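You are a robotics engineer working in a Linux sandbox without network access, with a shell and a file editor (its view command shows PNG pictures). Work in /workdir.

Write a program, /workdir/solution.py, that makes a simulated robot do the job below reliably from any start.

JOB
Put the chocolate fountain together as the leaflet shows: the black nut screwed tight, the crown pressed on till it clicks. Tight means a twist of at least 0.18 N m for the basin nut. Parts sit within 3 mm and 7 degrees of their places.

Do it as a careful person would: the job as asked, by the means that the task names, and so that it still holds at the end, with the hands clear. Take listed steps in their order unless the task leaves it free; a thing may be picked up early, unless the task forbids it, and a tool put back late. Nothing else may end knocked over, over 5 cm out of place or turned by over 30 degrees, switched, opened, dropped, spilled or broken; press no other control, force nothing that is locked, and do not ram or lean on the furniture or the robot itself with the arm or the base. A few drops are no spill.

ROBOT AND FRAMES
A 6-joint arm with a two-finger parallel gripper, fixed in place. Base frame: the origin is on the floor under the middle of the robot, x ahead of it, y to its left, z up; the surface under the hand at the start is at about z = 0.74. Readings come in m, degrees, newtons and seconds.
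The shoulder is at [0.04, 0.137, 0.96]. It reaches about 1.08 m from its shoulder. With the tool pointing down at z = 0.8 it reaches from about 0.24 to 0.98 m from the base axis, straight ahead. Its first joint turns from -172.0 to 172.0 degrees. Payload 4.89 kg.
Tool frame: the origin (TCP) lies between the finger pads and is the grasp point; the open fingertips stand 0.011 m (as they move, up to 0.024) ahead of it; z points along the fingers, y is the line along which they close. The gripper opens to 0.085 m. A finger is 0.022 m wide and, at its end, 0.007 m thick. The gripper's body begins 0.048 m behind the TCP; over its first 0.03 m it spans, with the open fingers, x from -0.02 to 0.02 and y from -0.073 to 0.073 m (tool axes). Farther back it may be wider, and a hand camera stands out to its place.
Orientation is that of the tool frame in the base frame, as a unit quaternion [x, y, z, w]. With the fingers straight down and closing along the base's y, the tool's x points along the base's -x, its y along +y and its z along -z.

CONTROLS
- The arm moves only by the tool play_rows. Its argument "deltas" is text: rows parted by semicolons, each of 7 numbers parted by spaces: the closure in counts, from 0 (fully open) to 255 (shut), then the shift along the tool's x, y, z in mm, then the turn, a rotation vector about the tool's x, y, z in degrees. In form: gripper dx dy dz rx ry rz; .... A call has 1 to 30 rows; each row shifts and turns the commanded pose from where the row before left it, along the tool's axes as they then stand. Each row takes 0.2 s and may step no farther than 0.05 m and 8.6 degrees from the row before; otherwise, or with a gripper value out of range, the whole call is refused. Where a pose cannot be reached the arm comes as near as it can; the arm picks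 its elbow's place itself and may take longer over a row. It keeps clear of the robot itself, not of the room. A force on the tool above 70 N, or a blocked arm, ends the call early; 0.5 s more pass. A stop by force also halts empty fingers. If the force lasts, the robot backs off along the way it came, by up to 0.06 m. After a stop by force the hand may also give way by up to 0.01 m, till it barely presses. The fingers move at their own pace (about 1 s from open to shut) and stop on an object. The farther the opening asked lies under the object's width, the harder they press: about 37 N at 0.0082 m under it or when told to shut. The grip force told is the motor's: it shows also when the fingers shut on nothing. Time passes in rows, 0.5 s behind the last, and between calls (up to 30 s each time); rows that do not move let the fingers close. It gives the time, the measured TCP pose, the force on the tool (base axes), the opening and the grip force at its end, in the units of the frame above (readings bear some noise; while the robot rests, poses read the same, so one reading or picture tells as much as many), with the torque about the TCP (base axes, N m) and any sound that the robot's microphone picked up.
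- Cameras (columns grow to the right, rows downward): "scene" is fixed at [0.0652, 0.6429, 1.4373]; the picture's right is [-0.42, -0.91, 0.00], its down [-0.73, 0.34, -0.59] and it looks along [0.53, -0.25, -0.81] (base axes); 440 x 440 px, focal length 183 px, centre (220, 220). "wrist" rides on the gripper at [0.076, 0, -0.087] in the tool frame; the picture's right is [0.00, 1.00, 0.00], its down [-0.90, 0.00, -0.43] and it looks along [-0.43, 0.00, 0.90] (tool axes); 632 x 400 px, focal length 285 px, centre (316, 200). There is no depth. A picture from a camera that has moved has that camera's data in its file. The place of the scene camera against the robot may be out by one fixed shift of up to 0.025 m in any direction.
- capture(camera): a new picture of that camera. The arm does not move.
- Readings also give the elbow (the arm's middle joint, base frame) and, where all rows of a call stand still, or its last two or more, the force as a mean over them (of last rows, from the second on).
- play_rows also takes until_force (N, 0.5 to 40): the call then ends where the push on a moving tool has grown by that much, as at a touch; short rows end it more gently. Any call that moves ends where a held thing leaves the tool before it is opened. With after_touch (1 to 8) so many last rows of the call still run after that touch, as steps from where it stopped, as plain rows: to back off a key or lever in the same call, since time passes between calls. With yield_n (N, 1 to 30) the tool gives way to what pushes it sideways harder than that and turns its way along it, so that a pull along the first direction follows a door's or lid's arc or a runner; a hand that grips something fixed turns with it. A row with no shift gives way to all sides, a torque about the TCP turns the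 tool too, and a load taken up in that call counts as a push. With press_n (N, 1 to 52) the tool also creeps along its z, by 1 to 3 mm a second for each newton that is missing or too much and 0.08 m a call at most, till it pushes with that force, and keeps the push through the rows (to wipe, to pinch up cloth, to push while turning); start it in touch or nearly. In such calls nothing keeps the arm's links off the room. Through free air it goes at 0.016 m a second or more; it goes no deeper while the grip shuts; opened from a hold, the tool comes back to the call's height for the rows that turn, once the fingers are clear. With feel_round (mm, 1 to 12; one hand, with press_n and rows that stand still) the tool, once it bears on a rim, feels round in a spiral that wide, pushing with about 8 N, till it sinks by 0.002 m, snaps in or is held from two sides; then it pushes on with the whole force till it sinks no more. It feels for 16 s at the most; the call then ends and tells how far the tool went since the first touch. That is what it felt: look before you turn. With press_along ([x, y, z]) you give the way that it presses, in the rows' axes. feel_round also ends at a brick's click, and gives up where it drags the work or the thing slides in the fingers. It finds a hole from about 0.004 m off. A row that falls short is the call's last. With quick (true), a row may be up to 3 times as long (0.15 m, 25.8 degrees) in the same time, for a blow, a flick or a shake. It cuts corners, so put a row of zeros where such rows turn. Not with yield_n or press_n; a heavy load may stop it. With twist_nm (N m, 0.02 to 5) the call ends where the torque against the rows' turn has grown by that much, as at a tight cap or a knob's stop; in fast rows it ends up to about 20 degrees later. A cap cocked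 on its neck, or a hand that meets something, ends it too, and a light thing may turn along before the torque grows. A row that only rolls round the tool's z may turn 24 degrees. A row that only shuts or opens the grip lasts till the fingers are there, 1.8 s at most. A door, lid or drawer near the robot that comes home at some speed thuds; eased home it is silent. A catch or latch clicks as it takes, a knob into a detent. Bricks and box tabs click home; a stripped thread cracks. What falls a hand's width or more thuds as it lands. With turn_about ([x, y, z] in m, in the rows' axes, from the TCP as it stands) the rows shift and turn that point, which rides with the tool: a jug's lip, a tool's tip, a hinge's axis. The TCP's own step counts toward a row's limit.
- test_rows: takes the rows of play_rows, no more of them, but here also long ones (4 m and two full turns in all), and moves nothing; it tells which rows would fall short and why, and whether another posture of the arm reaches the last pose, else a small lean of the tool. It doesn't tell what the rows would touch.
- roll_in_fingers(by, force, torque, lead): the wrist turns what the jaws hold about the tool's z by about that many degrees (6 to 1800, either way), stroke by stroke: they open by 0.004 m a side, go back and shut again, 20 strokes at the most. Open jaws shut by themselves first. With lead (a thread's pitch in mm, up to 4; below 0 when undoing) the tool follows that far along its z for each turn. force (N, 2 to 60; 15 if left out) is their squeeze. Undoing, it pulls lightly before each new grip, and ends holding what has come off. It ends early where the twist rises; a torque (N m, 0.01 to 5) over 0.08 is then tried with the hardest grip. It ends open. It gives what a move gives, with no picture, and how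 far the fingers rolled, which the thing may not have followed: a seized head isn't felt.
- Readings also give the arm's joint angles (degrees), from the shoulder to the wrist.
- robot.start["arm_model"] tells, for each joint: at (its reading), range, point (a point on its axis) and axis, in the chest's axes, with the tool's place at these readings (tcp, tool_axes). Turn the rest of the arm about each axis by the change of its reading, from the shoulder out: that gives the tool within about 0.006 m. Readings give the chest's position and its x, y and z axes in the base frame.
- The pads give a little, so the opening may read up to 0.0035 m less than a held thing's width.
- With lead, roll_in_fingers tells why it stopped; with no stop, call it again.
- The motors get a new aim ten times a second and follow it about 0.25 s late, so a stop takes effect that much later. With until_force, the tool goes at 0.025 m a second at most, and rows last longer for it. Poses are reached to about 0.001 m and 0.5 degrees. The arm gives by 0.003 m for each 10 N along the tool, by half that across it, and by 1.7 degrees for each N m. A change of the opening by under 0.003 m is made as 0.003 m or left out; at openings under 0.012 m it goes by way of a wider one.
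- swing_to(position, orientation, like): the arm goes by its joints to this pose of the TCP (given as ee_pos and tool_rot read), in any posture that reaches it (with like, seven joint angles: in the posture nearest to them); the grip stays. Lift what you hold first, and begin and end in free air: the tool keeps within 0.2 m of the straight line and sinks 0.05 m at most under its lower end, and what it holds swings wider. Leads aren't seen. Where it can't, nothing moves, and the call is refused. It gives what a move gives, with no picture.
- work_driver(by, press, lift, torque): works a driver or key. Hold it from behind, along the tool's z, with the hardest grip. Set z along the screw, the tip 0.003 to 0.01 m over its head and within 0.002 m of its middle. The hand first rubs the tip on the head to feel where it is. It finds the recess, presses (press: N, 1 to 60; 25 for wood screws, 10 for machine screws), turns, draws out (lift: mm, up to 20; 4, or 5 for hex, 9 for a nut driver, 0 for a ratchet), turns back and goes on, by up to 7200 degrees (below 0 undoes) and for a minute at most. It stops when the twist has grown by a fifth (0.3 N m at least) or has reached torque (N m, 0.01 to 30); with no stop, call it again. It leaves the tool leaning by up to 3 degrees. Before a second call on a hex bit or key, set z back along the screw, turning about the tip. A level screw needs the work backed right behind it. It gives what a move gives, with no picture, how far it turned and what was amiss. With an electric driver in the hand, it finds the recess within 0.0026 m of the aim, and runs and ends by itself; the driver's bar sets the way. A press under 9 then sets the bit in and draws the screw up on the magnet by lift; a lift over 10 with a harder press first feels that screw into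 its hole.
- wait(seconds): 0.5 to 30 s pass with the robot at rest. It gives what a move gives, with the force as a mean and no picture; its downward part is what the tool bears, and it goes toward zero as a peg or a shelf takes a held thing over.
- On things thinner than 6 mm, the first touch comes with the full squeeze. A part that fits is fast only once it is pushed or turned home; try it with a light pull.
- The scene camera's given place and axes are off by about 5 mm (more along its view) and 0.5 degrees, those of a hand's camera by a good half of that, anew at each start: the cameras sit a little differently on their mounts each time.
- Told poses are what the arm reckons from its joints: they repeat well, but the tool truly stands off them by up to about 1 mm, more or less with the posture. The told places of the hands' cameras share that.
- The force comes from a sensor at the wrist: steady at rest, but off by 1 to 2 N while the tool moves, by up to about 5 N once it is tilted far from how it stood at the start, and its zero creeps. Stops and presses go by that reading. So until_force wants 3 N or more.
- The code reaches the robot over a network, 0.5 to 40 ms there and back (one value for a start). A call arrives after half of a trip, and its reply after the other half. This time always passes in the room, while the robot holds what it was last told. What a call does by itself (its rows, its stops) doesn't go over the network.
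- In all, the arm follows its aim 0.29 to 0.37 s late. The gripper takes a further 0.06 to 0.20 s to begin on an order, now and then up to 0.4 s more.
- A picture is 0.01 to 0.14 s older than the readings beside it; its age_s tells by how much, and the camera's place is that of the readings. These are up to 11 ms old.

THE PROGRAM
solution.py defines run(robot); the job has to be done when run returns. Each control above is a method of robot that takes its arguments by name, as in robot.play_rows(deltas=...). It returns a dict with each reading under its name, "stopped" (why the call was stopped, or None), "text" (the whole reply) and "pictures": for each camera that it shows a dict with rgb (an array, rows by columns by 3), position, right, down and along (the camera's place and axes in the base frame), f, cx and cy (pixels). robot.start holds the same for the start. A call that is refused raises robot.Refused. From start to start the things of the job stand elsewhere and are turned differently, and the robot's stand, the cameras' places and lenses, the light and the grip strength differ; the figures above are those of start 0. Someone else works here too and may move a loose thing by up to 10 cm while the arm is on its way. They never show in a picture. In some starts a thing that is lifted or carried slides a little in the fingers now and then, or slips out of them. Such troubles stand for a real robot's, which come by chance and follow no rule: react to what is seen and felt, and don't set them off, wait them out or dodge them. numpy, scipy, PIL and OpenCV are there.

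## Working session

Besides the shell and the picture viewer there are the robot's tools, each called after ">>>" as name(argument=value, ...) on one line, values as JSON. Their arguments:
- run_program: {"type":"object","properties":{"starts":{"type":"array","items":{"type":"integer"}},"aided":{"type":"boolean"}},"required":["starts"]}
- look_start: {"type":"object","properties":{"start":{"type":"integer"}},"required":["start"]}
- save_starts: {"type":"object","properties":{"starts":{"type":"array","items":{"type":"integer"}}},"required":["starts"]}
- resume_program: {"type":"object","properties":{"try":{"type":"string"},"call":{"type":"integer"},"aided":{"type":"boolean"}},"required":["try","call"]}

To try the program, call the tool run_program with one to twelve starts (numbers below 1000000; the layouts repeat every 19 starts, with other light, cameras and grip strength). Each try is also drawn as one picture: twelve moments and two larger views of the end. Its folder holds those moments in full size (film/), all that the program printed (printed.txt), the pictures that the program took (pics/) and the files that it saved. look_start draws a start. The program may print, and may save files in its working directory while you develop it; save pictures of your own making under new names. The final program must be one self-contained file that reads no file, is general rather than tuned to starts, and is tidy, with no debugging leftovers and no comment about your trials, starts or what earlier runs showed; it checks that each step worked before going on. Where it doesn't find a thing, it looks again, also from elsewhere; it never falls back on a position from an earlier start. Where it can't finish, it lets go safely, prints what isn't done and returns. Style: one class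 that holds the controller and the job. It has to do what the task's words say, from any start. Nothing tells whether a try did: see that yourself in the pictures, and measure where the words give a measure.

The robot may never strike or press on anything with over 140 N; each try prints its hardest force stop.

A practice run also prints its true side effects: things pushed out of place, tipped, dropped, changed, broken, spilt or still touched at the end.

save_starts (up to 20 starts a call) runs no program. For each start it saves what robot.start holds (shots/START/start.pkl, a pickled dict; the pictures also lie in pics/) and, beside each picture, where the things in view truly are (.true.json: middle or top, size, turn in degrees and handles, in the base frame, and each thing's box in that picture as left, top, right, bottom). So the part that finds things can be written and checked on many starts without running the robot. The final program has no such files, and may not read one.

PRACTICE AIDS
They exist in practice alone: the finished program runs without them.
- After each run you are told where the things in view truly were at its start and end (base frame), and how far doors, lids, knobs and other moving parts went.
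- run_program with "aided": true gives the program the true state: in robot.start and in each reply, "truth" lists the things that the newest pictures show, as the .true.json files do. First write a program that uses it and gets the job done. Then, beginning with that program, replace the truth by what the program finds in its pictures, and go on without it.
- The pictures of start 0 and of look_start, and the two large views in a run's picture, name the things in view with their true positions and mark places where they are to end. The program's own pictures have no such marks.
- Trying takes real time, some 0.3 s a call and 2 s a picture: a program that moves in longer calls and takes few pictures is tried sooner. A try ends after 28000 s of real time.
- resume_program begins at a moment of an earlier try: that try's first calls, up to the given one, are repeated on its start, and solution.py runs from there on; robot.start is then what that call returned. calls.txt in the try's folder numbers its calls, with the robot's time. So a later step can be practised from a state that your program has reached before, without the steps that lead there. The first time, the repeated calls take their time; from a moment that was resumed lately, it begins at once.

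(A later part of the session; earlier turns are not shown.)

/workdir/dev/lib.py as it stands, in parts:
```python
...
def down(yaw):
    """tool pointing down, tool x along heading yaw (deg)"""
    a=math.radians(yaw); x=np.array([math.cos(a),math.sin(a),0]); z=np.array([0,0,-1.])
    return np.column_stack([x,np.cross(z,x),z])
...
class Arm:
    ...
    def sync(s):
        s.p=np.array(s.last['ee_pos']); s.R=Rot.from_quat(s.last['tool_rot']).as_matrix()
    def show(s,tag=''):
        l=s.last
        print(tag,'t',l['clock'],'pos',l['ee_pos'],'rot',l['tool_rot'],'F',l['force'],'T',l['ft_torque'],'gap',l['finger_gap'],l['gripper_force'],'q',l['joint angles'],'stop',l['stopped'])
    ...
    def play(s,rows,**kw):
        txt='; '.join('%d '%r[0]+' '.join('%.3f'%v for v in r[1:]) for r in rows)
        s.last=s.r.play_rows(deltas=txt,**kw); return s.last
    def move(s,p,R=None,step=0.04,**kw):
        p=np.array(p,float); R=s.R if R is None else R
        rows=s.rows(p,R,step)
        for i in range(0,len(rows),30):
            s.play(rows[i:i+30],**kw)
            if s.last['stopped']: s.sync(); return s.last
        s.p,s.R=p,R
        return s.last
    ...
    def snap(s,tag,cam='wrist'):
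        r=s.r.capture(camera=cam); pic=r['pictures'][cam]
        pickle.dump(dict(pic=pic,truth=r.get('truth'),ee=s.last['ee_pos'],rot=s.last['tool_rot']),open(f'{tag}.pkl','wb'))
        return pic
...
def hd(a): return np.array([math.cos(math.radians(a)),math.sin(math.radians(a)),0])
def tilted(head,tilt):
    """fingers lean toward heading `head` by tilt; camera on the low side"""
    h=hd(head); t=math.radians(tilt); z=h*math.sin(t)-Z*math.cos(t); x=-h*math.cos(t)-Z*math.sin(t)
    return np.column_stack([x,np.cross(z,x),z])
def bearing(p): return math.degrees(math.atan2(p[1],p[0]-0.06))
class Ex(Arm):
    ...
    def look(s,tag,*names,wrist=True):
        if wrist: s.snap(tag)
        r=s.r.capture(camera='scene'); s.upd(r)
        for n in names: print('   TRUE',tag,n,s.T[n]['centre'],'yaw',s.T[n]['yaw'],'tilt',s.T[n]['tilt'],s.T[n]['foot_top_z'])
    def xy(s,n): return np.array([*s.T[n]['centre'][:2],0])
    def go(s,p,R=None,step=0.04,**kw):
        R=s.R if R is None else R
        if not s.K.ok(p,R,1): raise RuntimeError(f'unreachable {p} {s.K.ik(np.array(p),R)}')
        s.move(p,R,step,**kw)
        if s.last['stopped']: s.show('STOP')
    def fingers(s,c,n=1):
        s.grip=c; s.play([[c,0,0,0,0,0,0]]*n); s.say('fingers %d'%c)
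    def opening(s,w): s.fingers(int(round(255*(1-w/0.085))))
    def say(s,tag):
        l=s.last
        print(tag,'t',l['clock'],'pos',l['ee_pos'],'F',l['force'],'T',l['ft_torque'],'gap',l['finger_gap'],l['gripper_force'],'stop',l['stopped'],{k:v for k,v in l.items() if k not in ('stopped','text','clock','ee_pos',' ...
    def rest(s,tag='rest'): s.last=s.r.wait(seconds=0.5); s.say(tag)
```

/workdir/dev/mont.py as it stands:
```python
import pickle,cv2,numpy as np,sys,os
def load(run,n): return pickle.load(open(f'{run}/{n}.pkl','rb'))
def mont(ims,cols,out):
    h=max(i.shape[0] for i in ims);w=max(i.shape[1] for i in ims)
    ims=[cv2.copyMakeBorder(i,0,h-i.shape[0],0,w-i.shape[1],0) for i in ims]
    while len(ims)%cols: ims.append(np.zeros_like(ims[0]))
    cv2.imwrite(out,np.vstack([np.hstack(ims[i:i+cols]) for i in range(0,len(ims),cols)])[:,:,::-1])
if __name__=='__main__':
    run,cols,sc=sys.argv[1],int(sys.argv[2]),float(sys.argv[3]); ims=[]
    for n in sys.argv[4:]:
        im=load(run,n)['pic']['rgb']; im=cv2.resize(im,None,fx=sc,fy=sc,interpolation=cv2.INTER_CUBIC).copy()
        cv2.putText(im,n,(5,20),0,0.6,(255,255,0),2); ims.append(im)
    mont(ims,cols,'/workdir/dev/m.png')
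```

View /workdir/dev/m.png

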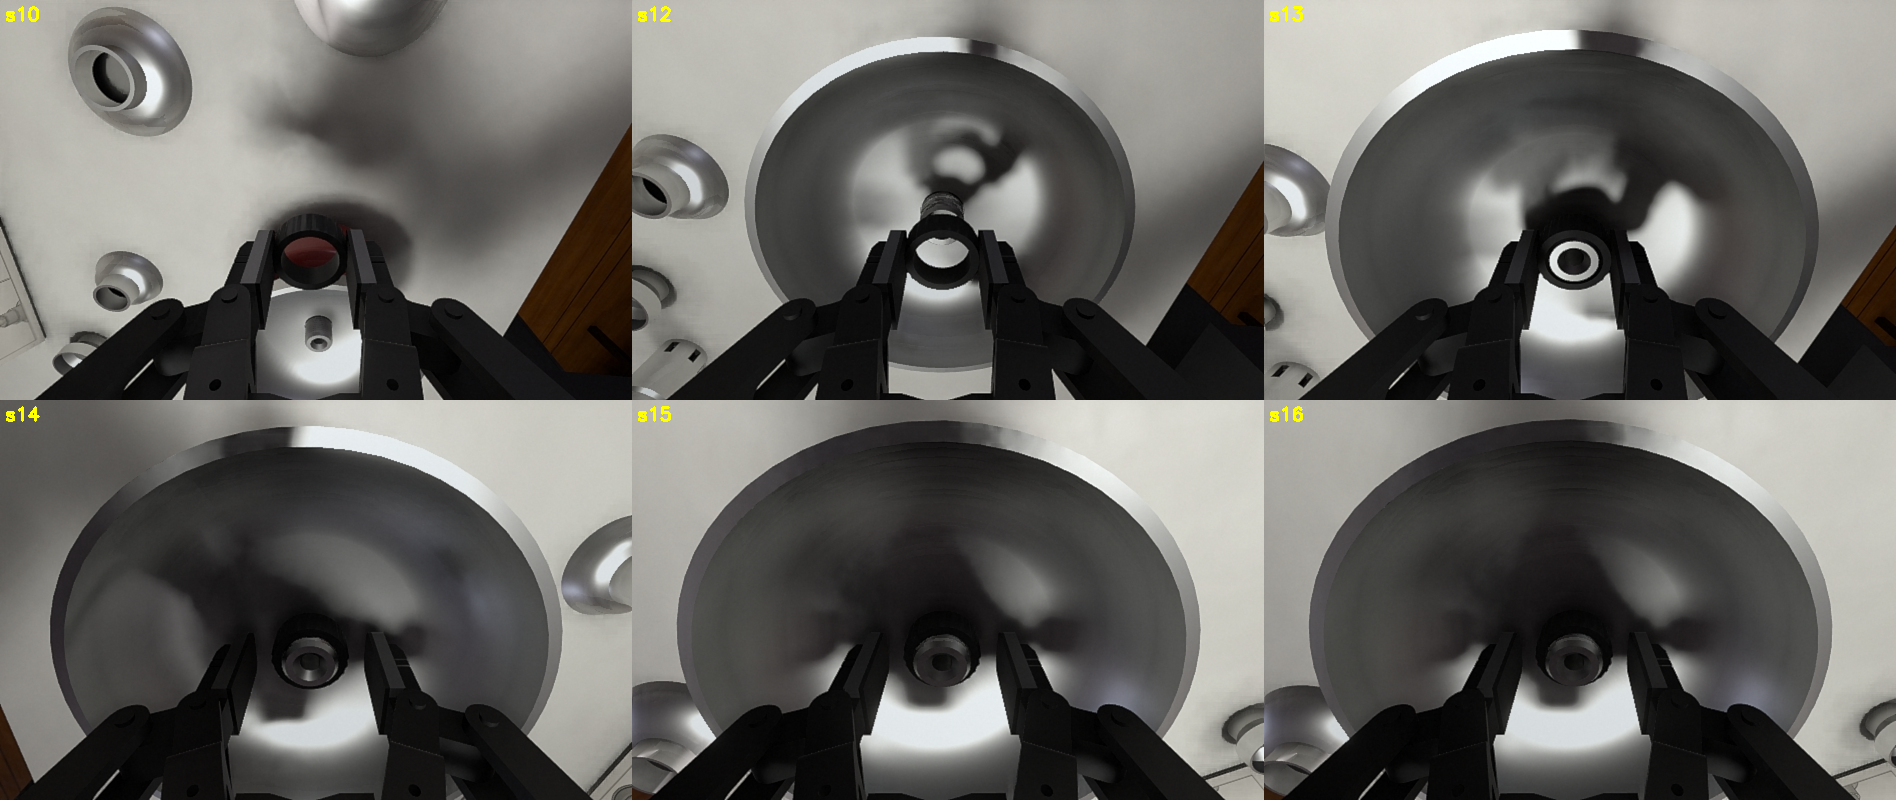

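```bash
cd /workdir; tail -4 runs/007_start18/calls.txt; cat > dev/ex6.py <<'E'
def txt(r): print('   ',[l for l in r['text'].split('\n') if l.split(':')[0] not in ('tool_rot','joint angles','elbow','chest position','chest axes') and not l.startswith('joints')])
def run(robot):
    a=Ex(robot); a.grip=105; a.look('t0','nut',wrist=False); print(a.last['joint angles'])
    # slow twist to read the torque
    a.fingers(255); a.rest('grip')
    for i in range(4):
        a.play([[255,0,0,0,0,0,1.0]]*2+[[255,0,0,0,0,0,0]]*2); a.say('twist')
    a.look('t1','nut','base',wrist=False)
    a.opening(0.05); a.sync()
    a.go([*a.p[:2],1.0]); n=a.xy('tower'); R=down(bearing(n)+180); a.go(a.p,R)
    a.go(n+Z*0.96,R); a.look('t2','tower'); n=a.xy('tower'); a.go(n+Z*0.893,step=0.02); a.fingers(255); a.rest('shut')
    a.go(a.p+Z*0.14,step=0.02); a.rest('lifted'); a.look('t3','tower','nut')
    st=a.xy('nut'); R=down(bearing(st)+180)
    a.go([*st[:2],a.p[2]],R); a.look('t4','tower'); a.go(a.p+st-a.xy('tower')-Z*0.035); a.look('t5','tower')
    a.go(a.p-Z*0.04,step=0.005,until_force=6); a.sync(); a.rest(); a.look('t6','tower','base')
    for f in (10,20):
        a.play([[255,0,0,0,0,0,0]]*8,press_n=f); txt(a.last); a.look('t6b','tower',wrist=False)
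    a.sync(); a.opening(0.05); a.sync(); a.go(a.p+Z*0.08); a.look('t7','tower','base','auger')
    n=a.xy('auger'); R=down(bearing(n)+180); a.opening(0.035); a.go(n+Z*1.05,R);a.go(n+Z*0.97,R); a.look('t8','auger'); n=a.xy('auger')
    a.go(n+Z*0.924,step=0.02); a.fingers(255); a.rest('shut'); a.go(a.p+Z*0.08,step=0.01); a.rest('out'); a.look('t9','auger')
    a.go((a.p*[1,1,0])*0.85+Z*1.04); a.go(a.p+Z*0.14); a.look('t10','auger')
    st=a.xy('tower'); R=down(bearing(st)+180); a.go([*st[:2],1.175],R); a.look('t11','auger','tower'); a.go(a.p+st-a.xy('auger')-Z*0.015); a.look('t12','auger')
    a.go(a.p-Z*0.10,step=0.01,until_force=5); a.rest(); a.look('t13','auger','tower')
    a.go(a.p-Z*0.08,step=0.005,until_force=5); a.sync(); a.rest(); a.look('t14','auger','tower','base')
    for i in range(8):
        a.play([[255,0,0,0,0,0,3]]*4,press_n=5); a.say('turn'); a.look('t15','auger','base',wrist=False)
E
cat dev/lib.py dev/ex6.py > solution.py
```

```text
79 153.8 s capture
80 166.5 s roll_in_fingers
81 166.5 s capture
82 166.5 s capture
```

>>> resume_program(try="007_start18", call=82, aided=true)

```text
start 18: the program crashed; ended at 206 s after 40 calls; force stops 0; side effects: none; picture: runs/008_start18/film.png
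truly, at the start (base frame, m): fountain base middle [0.307, 0.449, 0.788], turned 14.0 degrees; fountain basin middle [0.065, 0.559, 0.761], turned -101.0 degrees; fountain tower middle [0.041, 0.72, 0.819], turned 0.0 degrees; white auger middle [0.62, 0.673, 0.835], turned -118.0 degrees; large fountain tier middle [0.593, 0.451, 0.761], turned 119.0 degrees; medium fountain tier middle [0.488, 0.636, 0.758], turned -115.0 degrees; small fountain tier middle [0.266, 0.668, 0.756], turned -84.0 degrees; basin nut middle [0.442, 0.477, 0.746], turned -123.0 degrees; fountain crown middle [0.143, 0.731, 0.756], turned -96.0 degrees
truly, at the end (base frame, m): fountain base middle [0.306, 0.448, 0.788], turned 5.0 degrees; fountain basin middle [0.306, 0.451, 0.836], turned -109.0 degrees; fountain tower middle [0.305, 0.452, 0.897], turned -30.0 degrees; white auger middle [0.62, 0.673, 0.835], turned -118.0 degrees; large fountain tier middle [0.593, 0.451, 0.761], turned 119.0 degrees; medium fountain tier middle [0.488, 0.636, 0.758], turned -115.0 degrees; small fountain tier middle [0.266, 0.668, 0.756], turned -84.0 degrees; fountain crown middle [0.143, 0.731, 0.756], turned -96.0 degrees
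truly, parts that move: pink box left lid wing turns from 90 (shut) to 0 (open) degrees: 0 at the start, 0 to 0 on the way, 0 at the end; pink box lid flap turns from 90 (shut) to 0 (open) degrees: 0 at the start, 0 to 0 on the way, 0 at the end
8]
   TRUE t5 tower [0.305, 0.451, 0.924] yaw -30.0 tilt 1 [0.845, 1.004]
STOP t 195.2 pos [0.3064, 0.453, 0.9708] rot [-0.508, 0.862, 0.001, 0.002] F [-0.1, 0.5, 1.3] T [0.09, 0.0, 0.02] gap 0.0308 28.5 q [46.4, 6.0, 0.0, 109.8, 116.0, 89.9, -14.7] stop stopped in row 9: the force on the tool changed by as much as was asked; the commanded pose now lies on the row's line, as far along as the tool got
rest t 196.2 pos [0.3063, 0.4528, 0.9708] F [0.1, 0.8, 0.7] T [0.03, -0.02, 0.02] gap 0.0308 29.1 stop None {'mean force': [0.0, 0.42, 0.87]}
   TRUE t6 tower [0.306, 0.452, 0.897] yaw -30.0 tilt 0 [0.818, 0.976]
   TRUE t6 base [0.306, 0.448, 0.788] yaw 5.0 tilt 0 [0.74, 0.837]
    ['clock: 198.6', 'ee_pos: [0.3061, 0.4528, 0.9707]', 'force: [-0.8, 0.0, 7.5]', 'mean force: [-0.76, 0.5, 6.99]', 'ft_torque: [0.02, -0.02, 0.01]', 'finger_gap: 0.0308', 'gripper_force: 28.7']
   TRUE t6b tower [0.306, 0.452, 0.897] yaw -30.0 tilt 0 [0.818, 0.976]
    ['clock: 200.8', 'ee_pos: [0.3062, 0.4529, 0.9698]', 'force: [-2.9, 0.6, 17.3]', 'mean force: [-2.64, 0.37, 16.38]', 'ft_torque: [0.05, 0.13, 0.01]', 'finger_gap: 0.0308', 'gripper_force: 28.6']
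   TRUE t6b tower [0.306, 0.452, 0.897] yaw -30.0 tilt 0 [0.818, 0.976]
fingers 105 t 203.0 pos [0.3061, 0.4529, 0.9698] F [0.2, 0.0, 0.8] T [0.01, 0.02, 0.0] gap 0.0503 0.1 stop None {'mean force': [0.19, -0.1, 0.8]}
   TRUE t7 tower [0.305, 0.452, 0.897] yaw -30.0 tilt 0 [0.818, 0.976]
   TRUE t7 base [0.306, 0.448, 0.788] yaw 5.0 tilt 0 [0.74, 0.837]
   TRUE t7 auger [0.62, 0.673, 0.835] yaw -118.0 tilt 0 [0.746, 0.924]
fingers 150 t 205.6 pos [0.3066, 0.4523, 1.0416] F [0.2, 0.2, 0.5] T [-0.03, 0.03, -0.01] gap 0.0355 0.1 stop None {'mean force': [0.06, 0.2, 0.4]}
Traceback (most recent call last):
  File "solution.py", line 122, in run
    n=a.xy('auger'); R=down(bearing(n)+180); a.opening(0.035); a.go(n+Z*1.05,R);a.go(n+Z*0.97,R); a.look('t8','auger'); n=a.xy('auger')
                                                               ~~~~^^^^^^^^^^^^
  File "solution.py", line 94, in go
    if not s.K.ok(p,R,1): raise RuntimeError(f'unreachable {p} {s.K.ik(np.array(p),R)}')
                          ^^^^^^^^^^^^^^^^^^^^^^^^^^^^^^^^^^^^^^^^^^^^^^^^^^^^^^^^^^^^^^
RuntimeError: unreachable [0.62  0.673 1.05 ] None
```

```bash
cd /workdir; R=$(ls -d runs/* | tail -1); echo $R; cut -c1-210 $R/printed.txt | head -48;  python3 dev/mont.py $R 3 1 t3 t5 t6 t7 t8 t9 t10 t12 t14
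```

```text
runs/008_start18
   TRUE t0 nut [0.306, 0.451, 0.824] yaw -140.0 tilt 0 [0.818, 0.831]
[46.2, 16.9, 0.0, 118.8, 135.6, 89.7, -9.8]
fingers 255 t 167.8 pos [0.3063, 0.452, 0.844] F [0.6, -0.3, 0.6] T [0.0, 0.04, -0.02] gap 0.0328 29.1 stop None {'mean force': [0.14, -0.1, 0.69]}
grip t 168.8 pos [0.3063, 0.452, 0.8439] F [-0.7, 0.6, 0.5] T [-0.15, -0.29, 0.1] gap 0.0328 28.6 stop None {'mean force': [0.17, -0.03, 0.9]}
twist t 170.3 pos [0.3063, 0.452, 0.8439] F [-0.4, 0.6, 0.5] T [-0.04, -0.17, 0.35] gap 0.0328 28.8 stop None {'mean force': [0.22, -0.13, 0.62]}
twist t 171.8 pos [0.3064, 0.4521, 0.8439] F [0.4, -0.6, 0.5] T [0.19, 0.24, 0.23] gap 0.0328 29.3 stop None {'mean force': [0.35, -0.09, 0.57]}
twist t 173.3 pos [0.3065, 0.4521, 0.8439] F [0.3, -0.4, 0.7] T [-0.18, -0.24, 0.37] gap 0.0328 28.7 stop None {'mean force': [0.33, -0.2, 0.91]}
twist t 174.8 pos [0.3066, 0.452, 0.8438] F [1.0, -1.1, 0.9] T [-0.13, -0.13, 0.27] gap 0.0328 29.0 stop None {'mean force': [0.49, -0.24, 1.18]}
   TRUE t1 nut [0.306, 0.451, 0.824] yaw -145.0 tilt 0 [0.818, 0.831]
   TRUE t1 base [0.306, 0.448, 0.788] yaw 5.0 tilt 0 [0.74, 0.837]
fingers 105 t 176.1 pos [0.3066, 0.452, 0.8438] F [0.0, -0.1, 0.4] T [0.03, -0.01, 0.0] gap 0.0499 0.1 stop None {'mean force': [0.24, -0.18, 0.47]}
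   TRUE t2 tower [0.041, 0.72, 0.819] yaw 0.0 tilt 0 [0.74, 0.898]
fingers 255 t 185.2 pos [0.0422, 0.7213, 0.8927] F [0.2, 0.1, 0.7] T [-0.02, 0.09, 0.02] gap 0.0308 28.7 stop None {'mean force': [0.3, 0.16, 0.76]}
shut t 186.2 pos [0.0422, 0.7213, 0.8927] F [0.3, 0.1, 0.8] T [-0.02, 0.1, 0.0] gap 0.0308 28.9 stop None {'mean force': [0.13, 0.16, 0.79]}
lifted t 189.3 pos [0.0423, 0.7216, 1.0328] F [-0.1, 0.3, -1.4] T [-0.04, -0.02, -0.01] gap 0.0308 28.6 stop None {'mean force': [-0.21, 0.2, -1.38]}
   TRUE t3 tower [0.042, 0.721, 0.959] yaw 0.0 tilt 1 [0.88, 1.039]
   TRUE t3 nut [0.306, 0.451, 0.824] yaw -145.0 tilt 0 [0.818, 0.831]
   TRUE t4 tower [0.306, 0.45, 0.959] yaw -30.0 tilt 1 [0.879, 1.038]
   TRUE t5 tower [0.305, 0.451, 0.924] yaw -30.0 tilt 1 [0.845, 1.004]
STOP t 195.2 pos [0.3064, 0.453, 0.9708] rot [-0.508, 0.862, 0.001, 0.002] F [-0.1, 0.5, 1.3] T [0.09, 0.0, 0.02] gap 0.0308 28.5 q [46.4, 6.0, 0.0, 109.8, 116.0, 89.9, -14.7] stop stopped in row 9: the force o
rest t 196.2 pos [0.3063, 0.4528, 0.9708] F [0.1, 0.8, 0.7] T [0.03, -0.02, 0.02] gap 0.0308 29.1 stop None {'mean force': [0.0, 0.42, 0.87]}
   TRUE t6 tower [0.306, 0.452, 0.897] yaw -30.0 tilt 0 [0.818, 0.976]
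   TRUE t6 base [0.306, 0.448, 0.788] yaw 5.0 tilt 0 [0.74, 0.837]
    ['clock: 198.6', 'ee_pos: [0.3061, 0.4528, 0.9707]', 'force: [-0.8, 0.0, 7.5]', 'mean force: [-0.76, 0.5, 6.99]', 'ft_torque: [0.02, -0.02, 0.01]', 'finger_gap: 0.0308', 'gripper_force: 28.7']
   TRUE t6b tower [0.306, 0.452, 0.897] yaw -30.0 tilt 0 [0.818, 0.976]
    ['clock: 200.8', 'ee_pos: [0.3062, 0.4529, 0.9698]', 'force: [-2.9, 0.6, 17.3]', 'mean force: [-2.64, 0.37, 16.38]', 'ft_torque: [0.05, 0.13, 0.01]', 'finger_gap: 0.0308', 'gripper_force: 28.6']
   TRUE t6b tower [0.306, 0.452, 0.897] yaw -30.0 tilt 0 [0.818, 0.976]
fingers 105 t 203.0 pos [0.3061, 0.4529, 0.9698] F [0.2, 0.0, 0.8] T [0.01, 0.02, 0.0] gap 0.0503 0.1 stop None {'mean force': [0.19, -0.1, 0.8]}
   TRUE t7 tower [0.305, 0.452, 0.897] yaw -30.0 tilt 0 [0.818, 0.976]
   TRUE t7 base [0.306, 0.448, 0.788] yaw 5.0 tilt 0 [0.74, 0.837]
   TRUE t7 auger [0.62, 0.673, 0.835] yaw -118.0 tilt 0 [0.746, 0.924]
fingers 150 t 205.6 pos [0.3066, 0.4523, 1.0416] F [0.2, 0.2, 0.5] T [-0.03, 0.03, -0.01] gap 0.0355 0.1 stop None {'mean force': [0.06, 0.2, 0.4]}
Traceback (most recent call last):
  File "solution.py", line 122, in run
    n=a.xy('auger'); R=down(bearing(n)+180); a.opening(0.035); a.go(n+Z*1.05,R);a.go(n+Z*0.97,R); a.look('t8','auger'); n=a.xy('auger')
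                                                               ~~~~^^^^^^^^^^^^
  File "solution.py", line 94, in go
    if not s.K.ok(p,R,1): raise RuntimeError(f'unreachable {p} {s.K.ik(np.array(p),R)}')
                          ^^^^^^^^^^^^^^^^^^^^^^^^^^^^^^^^^^^^^^^^^^^^^^^^^^^^^^^^^^^^^^
RuntimeError: unreachable [0.62  0.673 1.05 ] NoneTraceback (most recent call last):
  File "/workdir/dev/mont.py", line 11, in <module>
    im=load(run,n)['pic']['rgb']; im=cv2.resize(im,None,fx=sc,fy=sc,interpolation=cv2.INTER_CUBIC).copy()
       ~~~~^^^^^^^
  File "/workdir/dev/mont.py", line 2, in load
    def load(run,n): return pickle.load(open(f'{run}/{n}.pkl','rb'))
                                        ~~~~^^^^^^^^^^^^^^^^^^^^^^^
FileNotFoundError: [Errno 2] No such file or directory: 'runs/008_start18/t8.pkl'
```

View /workdir/dev/m.png

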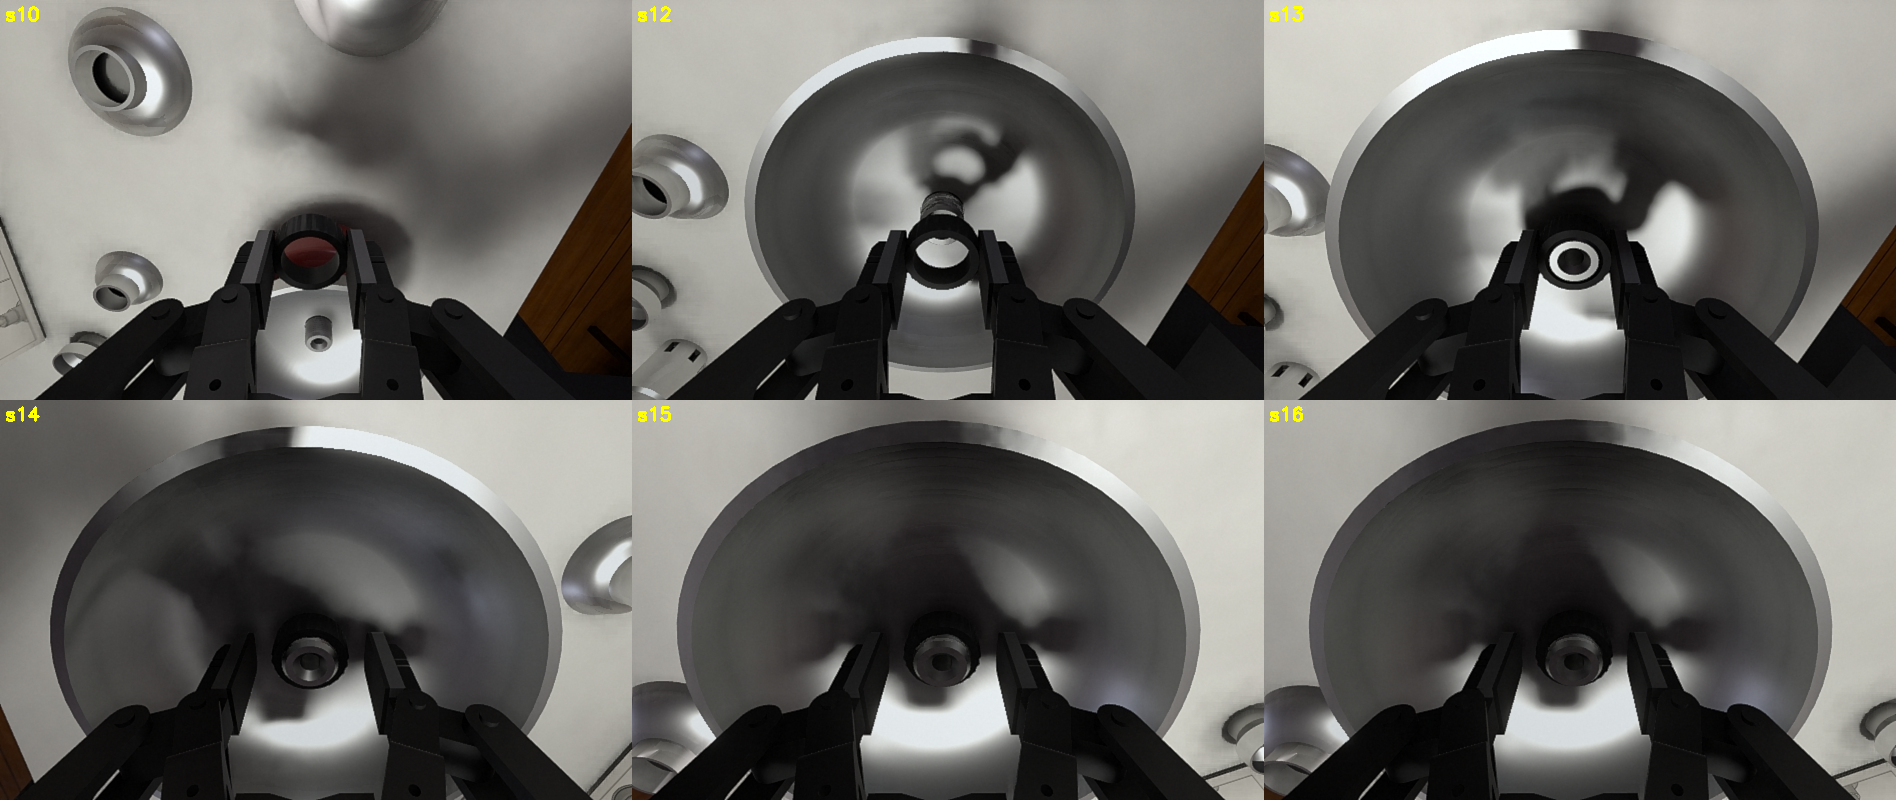

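```bash
cd /workdir; tail -2 runs/008_start18/calls.txt; cat > dev/ex7.py <<'E'
def txt(r): print('   ',[l for l in r['text'].split('\n') if l.split(':')[0] not in ('tool_rot','joint angles','elbow','chest position','chest axes') and not l.startswith('joints')])
def run(robot):
    a=Ex(robot); a.grip=150; a.look('t7','tower',wrist=False)
    a.go([*a.p[:2],1.15])
    n=np.array([0.62,0.673,0]); R=tilted(bearing(n),30); a.go(n+Z*1.1-R[:,2]*0.04,R);a.go(n+Z*0.924-R[:,2]*0.05,R); a.look('t8','auger'); n=a.xy('auger')
    a.go(n+Z*0.920-R[:,2]*0.005,step=0.02); a.fingers(255); a.rest('shut'); a.go(a.p+Z*0.08,step=0.01); a.rest('out'); a.look('t9','auger')
    a.go((a.p*[1,1,0])*0.9+Z*1.04); a.go(a.p+Z*0.14); a.look('t10','auger')
    st=a.xy('tower'); R=tilted(bearing(st),30); a.go(st+Z*1.175-R[:,2]*0.005,R); a.look('t11','auger','tower'); a.go(a.p+st-a.xy('auger')-Z*0.015); a.look('t12','auger')
    a.go(a.p-Z*0.10,step=0.01,until_force=5); a.rest(); a.look('t13','auger','tower')
    a.go(a.p-Z*0.08,step=0.005,until_force=5); a.sync(); a.rest(); a.look('t14','auger','tower','base')
    a.opening(0.04); a.sync(); a.look('t15','auger'); a.go(a.p+Z*0.06); R=down(bearing(st)+180); a.go(st+Z*1.06,R); a.look('t16','auger')
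    top=a.T['auger']['foot_top_z'][1]
    a.go(a.xy('auger')+Z*(top+0.006)); a.fingers(255); a.rest()
    for i in range(8):
        a.play([[255,0,0,0,0,0,3]]*4,press_n=5); a.say('turn'); a.look('t17','auger','base',wrist=False)
E
cat dev/lib.py dev/ex7.py > solution.py
```

```text
121 204.3 s capture
122 205.6 s play_rows
```

>>> resume_program(try="008_start18", call=122, aided=true)

```text
start 18: the program ran to its end; ended at 254 s after 57 calls; force stops 0; side effects: fount auger is still touched; picture: runs/009_start18/film.png
truly, at the start (base frame, m): fountain base middle [0.307, 0.449, 0.788], turned 14.0 degrees; fountain basin middle [0.065, 0.559, 0.761], turned -101.0 degrees; fountain tower middle [0.041, 0.72, 0.819], turned 0.0 degrees; white auger middle [0.62, 0.673, 0.835], turned -118.0 degrees; large fountain tier middle [0.593, 0.451, 0.761], turned 119.0 degrees; medium fountain tier middle [0.488, 0.636, 0.758], turned -115.0 degrees; small fountain tier middle [0.266, 0.668, 0.756], turned -84.0 degrees; basin nut middle [0.442, 0.477, 0.746], turned -123.0 degrees; fountain crown middle [0.143, 0.731, 0.756], turned -96.0 degrees
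truly, at the end (base frame, m): fountain base middle [0.306, 0.448, 0.788], turned 5.0 degrees; fountain basin middle [0.306, 0.451, 0.836], turned -109.0 degrees; fountain tower middle [0.305, 0.452, 0.897], turned -29.0 degrees; white auger middle [0.306, 0.452, 0.908], turned 159.0 degrees; large fountain tier middle [0.593, 0.451, 0.761], turned 119.0 degrees; medium fountain tier middle [0.488, 0.636, 0.758], turned -115.0 degrees; small fountain tier middle [0.266, 0.668, 0.756], turned -84.0 degrees; fountain crown middle [0.143, 0.731, 0.756], turned -96.0 degrees; auger stand middle [0.62, 0.673, 0.773], turned -28.0 degrees
truly, parts that move: pink box left lid wing turns from 90 (shut) to 0 (open) degrees: 0 at the start, 0 to 0 on the way, 0 at the end; pink box lid flap turns from 90 (shut) to 0 (open) degrees: 0 at the start, 0 to 0 on the way, 0 at the end
stop None {'mean force': [0.14, 1.47, -0.09]}
   TRUE t15 auger [0.306, 0.452, 0.908] yaw -105.0 tilt 0 [0.819, 0.997]
   TRUE t16 auger [0.306, 0.452, 0.908] yaw -105.0 tilt 0 [0.819, 0.997]
fingers 255 t 241.4 pos [0.3062, 0.4524, 1.0029] F [0.2, 0.1, 0.8] T [0.01, 0.03, 0.01] gap 0.0125 28.9 stop None {'mean force': [0.1, 0.16, 0.62]}
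rest t 242.4 pos [0.3062, 0.4524, 1.0029] F [0.0, 0.0, 0.7] T [0.01, -0.01, 0.01] gap 0.0125 28.8 stop None {'mean force': [0.11, 0.17, 0.67]}
turn t 243.8 pos [0.306, 0.4522, 1.0029] F [0.2, 0.4, 5.9] T [0.07, -0.01, 0.01] gap 0.0125 29.2 stop None {}
   TRUE t17 auger [0.306, 0.452, 0.908] yaw -117.0 tilt 0 [0.819, 0.997]
   TRUE t17 base [0.306, 0.448, 0.788] yaw 5.0 tilt 0 [0.74, 0.837]
turn t 245.3 pos [0.3061, 0.4526, 1.0029] F [-0.2, -0.5, 5.2] T [-0.02, -0.03, 0.02] gap 0.0125 28.2 stop None {}
   TRUE t17 auger [0.306, 0.452, 0.908] yaw -129.0 tilt 0 [0.819, 0.997]
   TRUE t17 base [0.306, 0.448, 0.788] yaw 5.0 tilt 0 [0.74, 0.837]
turn t 246.8 pos [0.3059, 0.4517, 1.003] F [-0.1, -0.3, 5.5] T [0.02, 0.01, 0.02] gap 0.0125 28.8 stop None {}
   TRUE t17 auger [0.306, 0.452, 0.908] yaw -141.0 tilt 0 [0.819, 0.997]
   TRUE t17 base [0.306, 0.448, 0.788] yaw 5.0 tilt 0 [0.74, 0.837]
turn t 248.3 pos [0.3057, 0.4517, 1.003] F [0.1, -0.3, 3.3] T [0.03, 0.03, -0.01] gap 0.0125 29.1 stop None {}
   TRUE t17 auger [0.306, 0.452, 0.908] yaw -153.0 tilt 0 [0.819, 0.997]
   TRUE t17 base [0.306, 0.448, 0.788] yaw 5.0 tilt 0 [0.74, 0.837]
turn t 249.8 pos [0.3055, 0.4516, 1.003] F [0.6, -0.1, 3.4] T [-0.1, -0.08, 0.02] gap 0.0125 28.4 stop None {}
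   TRUE t17 auger [0.305, 0.452, 0.908] yaw -165.0 tilt 0 [0.819, 0.997]
   TRUE t17 base [0.306, 0.448, 0.788] yaw 5.0 tilt 0 [0.74, 0.837]
turn t 251.3 pos [0.3061, 0.4514, 1.003] F [0.4, -0.4, 5.1] T [-0.15, -0.13, 0.0] gap 0.0125 28.1 stop None {}
   TRUE t17 auger [0.306, 0.452, 0.908] yaw -177.0 tilt 0 [0.819, 0.997]
   TRUE t17 base [0.306, 0.448, 0.788] yaw 5.0 tilt 0 [0.74, 0.837]
turn t 252.8 pos [0.3054, 0.4518, 1.003] F [0.2, -0.5, 5.1] T [-0.06, -0.07, 0.01] gap 0.0125 29.2 stop None {}
   TRUE t17 auger [0.305, 0.452, 0.908] yaw 171.0 tilt 0 [0.819, 0.997]
   TRUE t17 base [0.306, 0.448, 0.788] yaw 5.0 tilt 0 [0.74, 0.837]
turn t 254.3 pos [0.3058, 0.452, 1.003] F [-0.2, -0.8, 4.8] T [0.03, -0.02, 0.01] gap 0.0125 29.0 stop None {}
   TRUE t17 auger [0.306, 0.452, 0.908] yaw 159.0 tilt 0 [0.819, 0.997]
   TRUE t17 base [0.306, 0.448, 0.788] yaw 5.0 tilt 0 [0.74, 0.837]
```

```bash
cd /workdir; R=$(ls -d runs/* | tail -1); echo $R; cut -c1-210 $R/printed.txt | head -24; cp runs/008_start18/t[356].pkl $R/ 2>/dev/null || true; mkdir -p /tmp/v; cp runs/008_start18/t*.pkl $R/t*.pkl /tmp/v/ 2>/dev/null; python3 dev/mont.py /tmp/v 3 1 t3 t5 t6 t8 t9 t10 t12 t14 t16
```

```text
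runs/009_start18
   TRUE t7 tower [0.305, 0.452, 0.897] yaw -30.0 tilt 0 [0.818, 0.976]
   TRUE t8 auger [0.62, 0.673, 0.835] yaw -118.0 tilt 0 [0.746, 0.924]
fingers 255 t 214.1 pos [0.6184, 0.6723, 0.9245] F [-0.3, 1.2, -0.6] T [-0.11, -0.08, -0.09] gap 0.0125 28.8 stop None {'mean force': [-0.17, 1.3, -0.63]}
shut t 215.1 pos [0.6184, 0.6723, 0.9245] F [-0.3, 1.4, -0.5] T [-0.14, -0.08, -0.1] gap 0.0125 29.3 stop None {'mean force': [-0.19, 1.28, -0.6]}
out t 218.4 pos [0.6183, 0.6718, 1.0045] F [0.3, 1.2, -1.3] T [-0.1, -0.03, -0.07] gap 0.0125 28.4 stop None {'mean force': [0.21, 1.04, -1.22]}
   TRUE t9 auger [0.62, 0.673, 0.915] yaw -118.0 tilt 0 [0.826, 1.004]
   TRUE t10 auger [0.557, 0.605, 1.091] yaw -118.0 tilt 0 [1.002, 1.18]
   TRUE t11 auger [0.305, 0.451, 1.09] yaw -106.0 tilt 0 [1.001, 1.179]
   TRUE t11 tower [0.305, 0.452, 0.897] yaw -30.0 tilt 0 [0.818, 0.976]
   TRUE t12 auger [0.306, 0.452, 1.075] yaw -106.0 tilt 0 [0.986, 1.164]
rest t 230.2 pos [0.304, 0.451, 1.0645] F [0.0, 1.1, -0.3] T [-0.13, -0.02, -0.04] gap 0.0125 28.6 stop None {'mean force': [0.05, 1.19, -0.22]}
   TRUE t13 auger [0.306, 0.453, 0.975] yaw -106.0 tilt 0 [0.886, 1.064]
   TRUE t13 tower [0.305, 0.452, 0.897] yaw -30.0 tilt 0 [0.818, 0.976]
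STOP t 233.8 pos [0.3041, 0.451, 0.9982] rot [-0.495, 0.83, 0.131, 0.222] F [0.1, 1.3, 0.4] T [-0.21, 0.01, -0.05] gap 0.0125 29.0 q [41.6, -5.7, 0.0, 130.2, 153.0, 80.3, -17.6] stop stopped in row 15: the forc
rest t 234.8 pos [0.3043, 0.451, 0.9991] F [-0.1, 1.3, -0.2] T [-0.19, 0.01, -0.05] gap 0.0125 28.4 stop None {'mean force': [0.01, 1.33, -0.28]}
   TRUE t14 auger [0.306, 0.452, 0.91] yaw -106.0 tilt 0 [0.82, 0.999]
   TRUE t14 tower [0.305, 0.452, 0.897] yaw -30.0 tilt 0 [0.818, 0.976]
   TRUE t14 base [0.306, 0.448, 0.788] yaw 5.0 tilt 0 [0.74, 0.837]
fingers 135 t 236.1 pos [0.3043, 0.451, 0.9991] F [0.1, 1.5, 0.0] T [-0.2, 0.01, -0.05] gap 0.0402 0.1 stop None {'mean force': [0.14, 1.47, -0.09]}
   TRUE t15 auger [0.306, 0.452, 0.908] yaw -105.0 tilt 0 [0.819, 0.997]
   TRUE t16 auger [0.306, 0.452, 0.908] yaw -105.0 tilt 0 [0.819, 0.997]
fingers 255 t 241.4 pos [0.3062, 0.4524, 1.0029] F [0.2, 0.1, 0.8] T [0.01, 0.03, 0.01] gap 0.0125 28.9 stop None {'mean force': [0.1, 0.16, 0.62]}
rest t 242.4 pos [0.3062, 0.4524, 1.0029] F [0.0, 0.0, 0.7] T [0.01, -0.01, 0.01] gap 0.0125 28.8 stop None {'mean force': [0.11, 0.17, 0.67]}
turn t 243.8 pos [0.306, 0.4522, 1.0029] F [0.2, 0.4, 5.9] T [0.07, -0.01, 0.01] gap 0.0125 29.2 stop None {}
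```

View /workdir/dev/m.png

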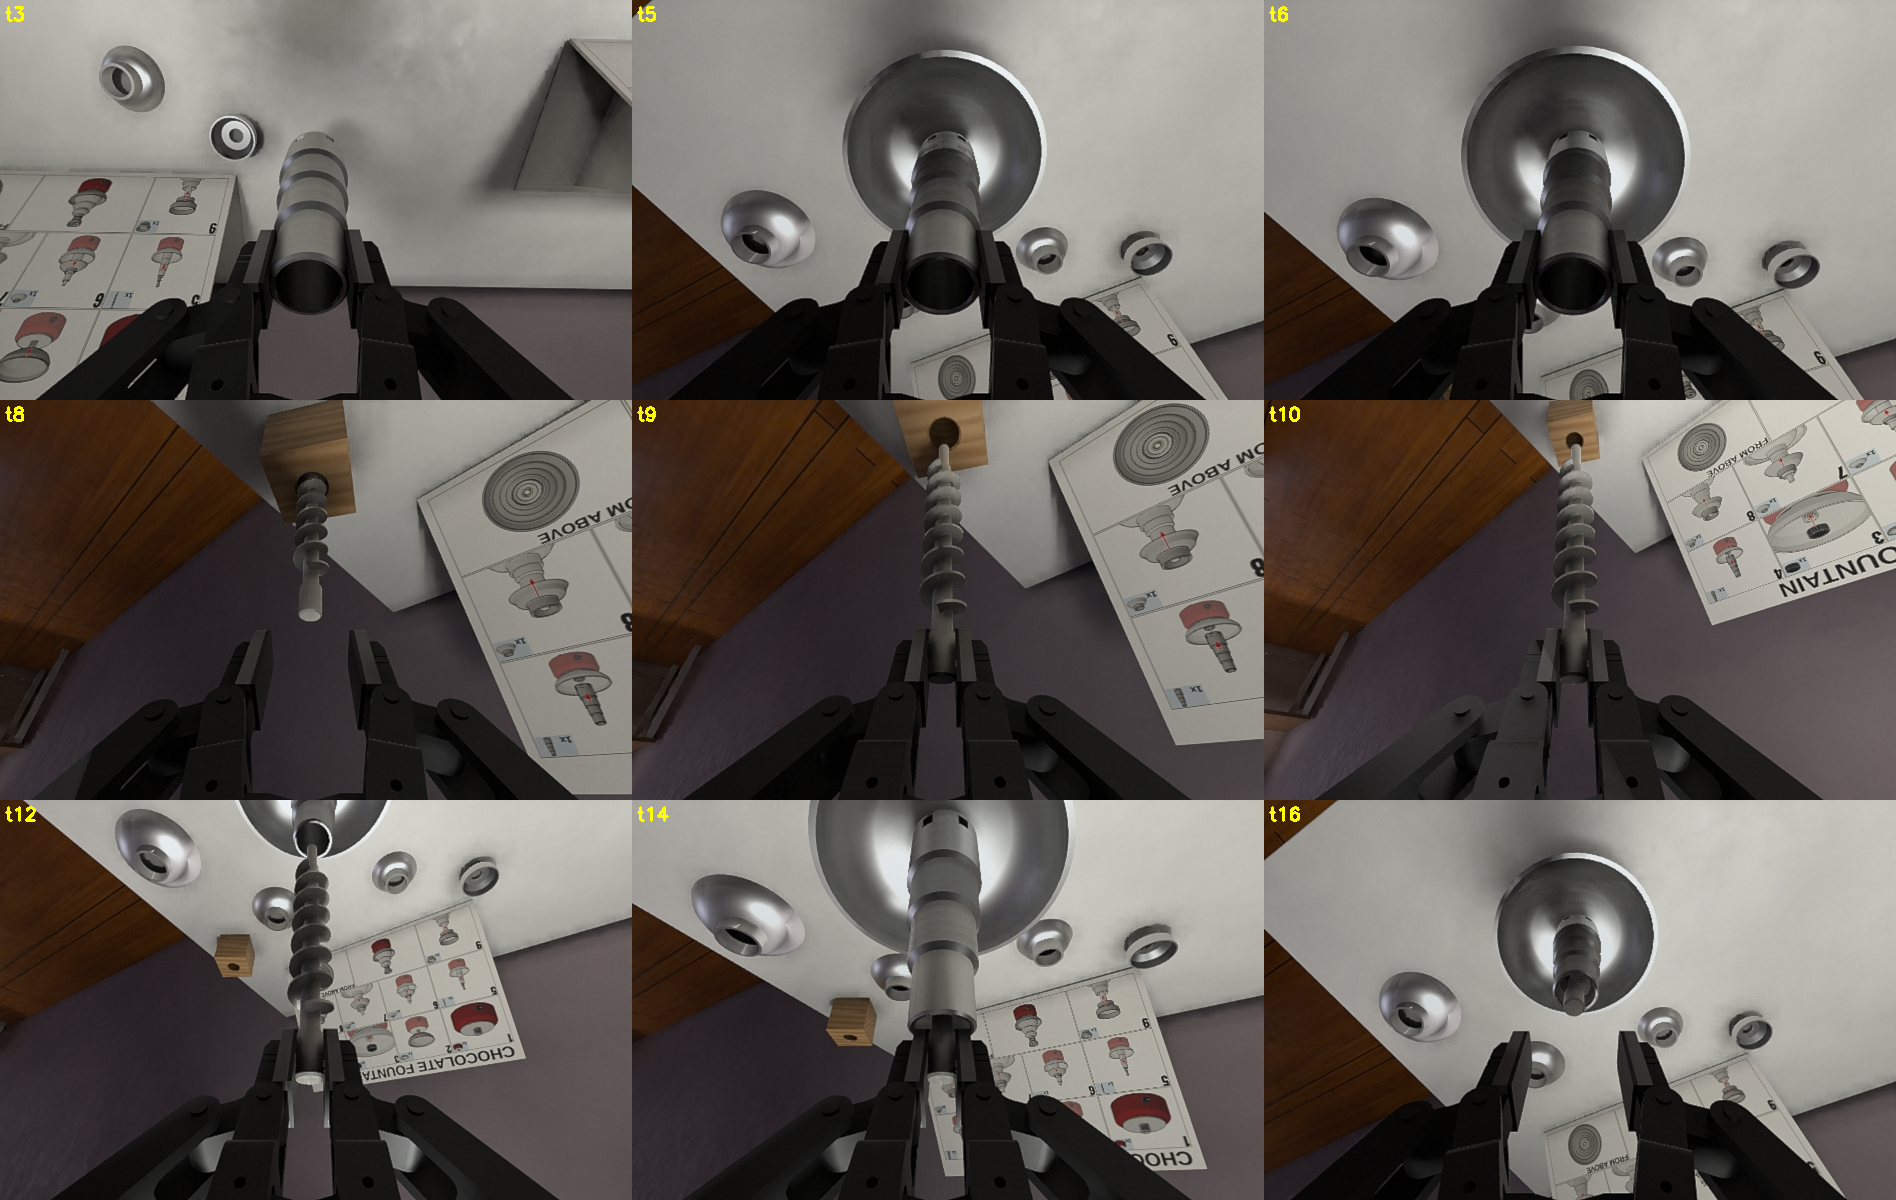

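```bash
cd /workdir; cat > dev/ex8.py <<'E'
def polar(a,p,R,head):
    p=np.array(p,float); o=np.array([0.06,0,0])
    b0,b1=bearing(a.p),bearing(p); r0,r1=np.linalg.norm((a.p-o)[:2]),np.linalg.norm((p-o)[:2]); z0=a.p[2]; h0=a.head
    n=int(max(abs(b1-b0)*0.0175*max(r0,r1)/0.03,abs(r1-r0)/0.03,abs(p[2]-z0)/0.03,abs(head-h0)/8,1))+1
    rows=[]
    for k in range(1,n+1):
        t=k/n; q=o+hd(b0+(b1-b0)*t)*(r0+(r1-r0)*t)+Z*(z0+(p[2]-z0)*t); Rk=down(h0+(head-h0)*t)
        rows+=a.rows(q,Rk,0.049,8.5); a.p,a.R=q,Rk
    for i in range(0,len(rows),30):
        a.play(rows[i:i+30])
        if a.last['stopped']: a.show('STOP')
    a.head=head
def run(robot):
    a=Ex(robot); a.head=180; B=a.xy('base'); be=bearing(B); o=np.array([0.06,0,0])
    pickle.dump(robot.start,open('start.pkl','wb'))
    a.move([*a.p[:2],1.09]); k=0
    for r,db in [(0.48,38),(0.48,12),(0.48,-15),(0.76,-15),(0.76,12),(0.76,38)]:
        polar(a,o+hd(be+db)*r+Z*1.09,None,be+db+180); a.last=robot.wait(seconds=0.5); a.snap(f'v{k}'); k+=1
    for i,dh in enumerate((-100,0,100)):
        h=be+180+dh; p=B+hd(h)*0.02+Z*0.955
        if i==0: polar(a,p+Z*0.12,None,h)
        polar(a,p,None,h); a.snap(f'c{i}'); a.show('c'); print('   wanted',p.round(4),Rot.from_matrix(down(h)).as_quat().round(3))
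    for i in range(3):
        m=np.array(a.last['ee_pos']); Rm=Rot.from_quat(a.last['tool_rot']).as_matrix()
        print('err',((m-p)*1e3).round(1),np.degrees(Rot.from_matrix(Rm@down(h).T).as_rotvec()).round(2))
        a.move(a.p+p-m,down(h)@Rm.T@a.R)
    a.snap('scene','scene')
E
cat dev/lib.py dev/ex8.py > solution.py
```

```text
(no output)
```

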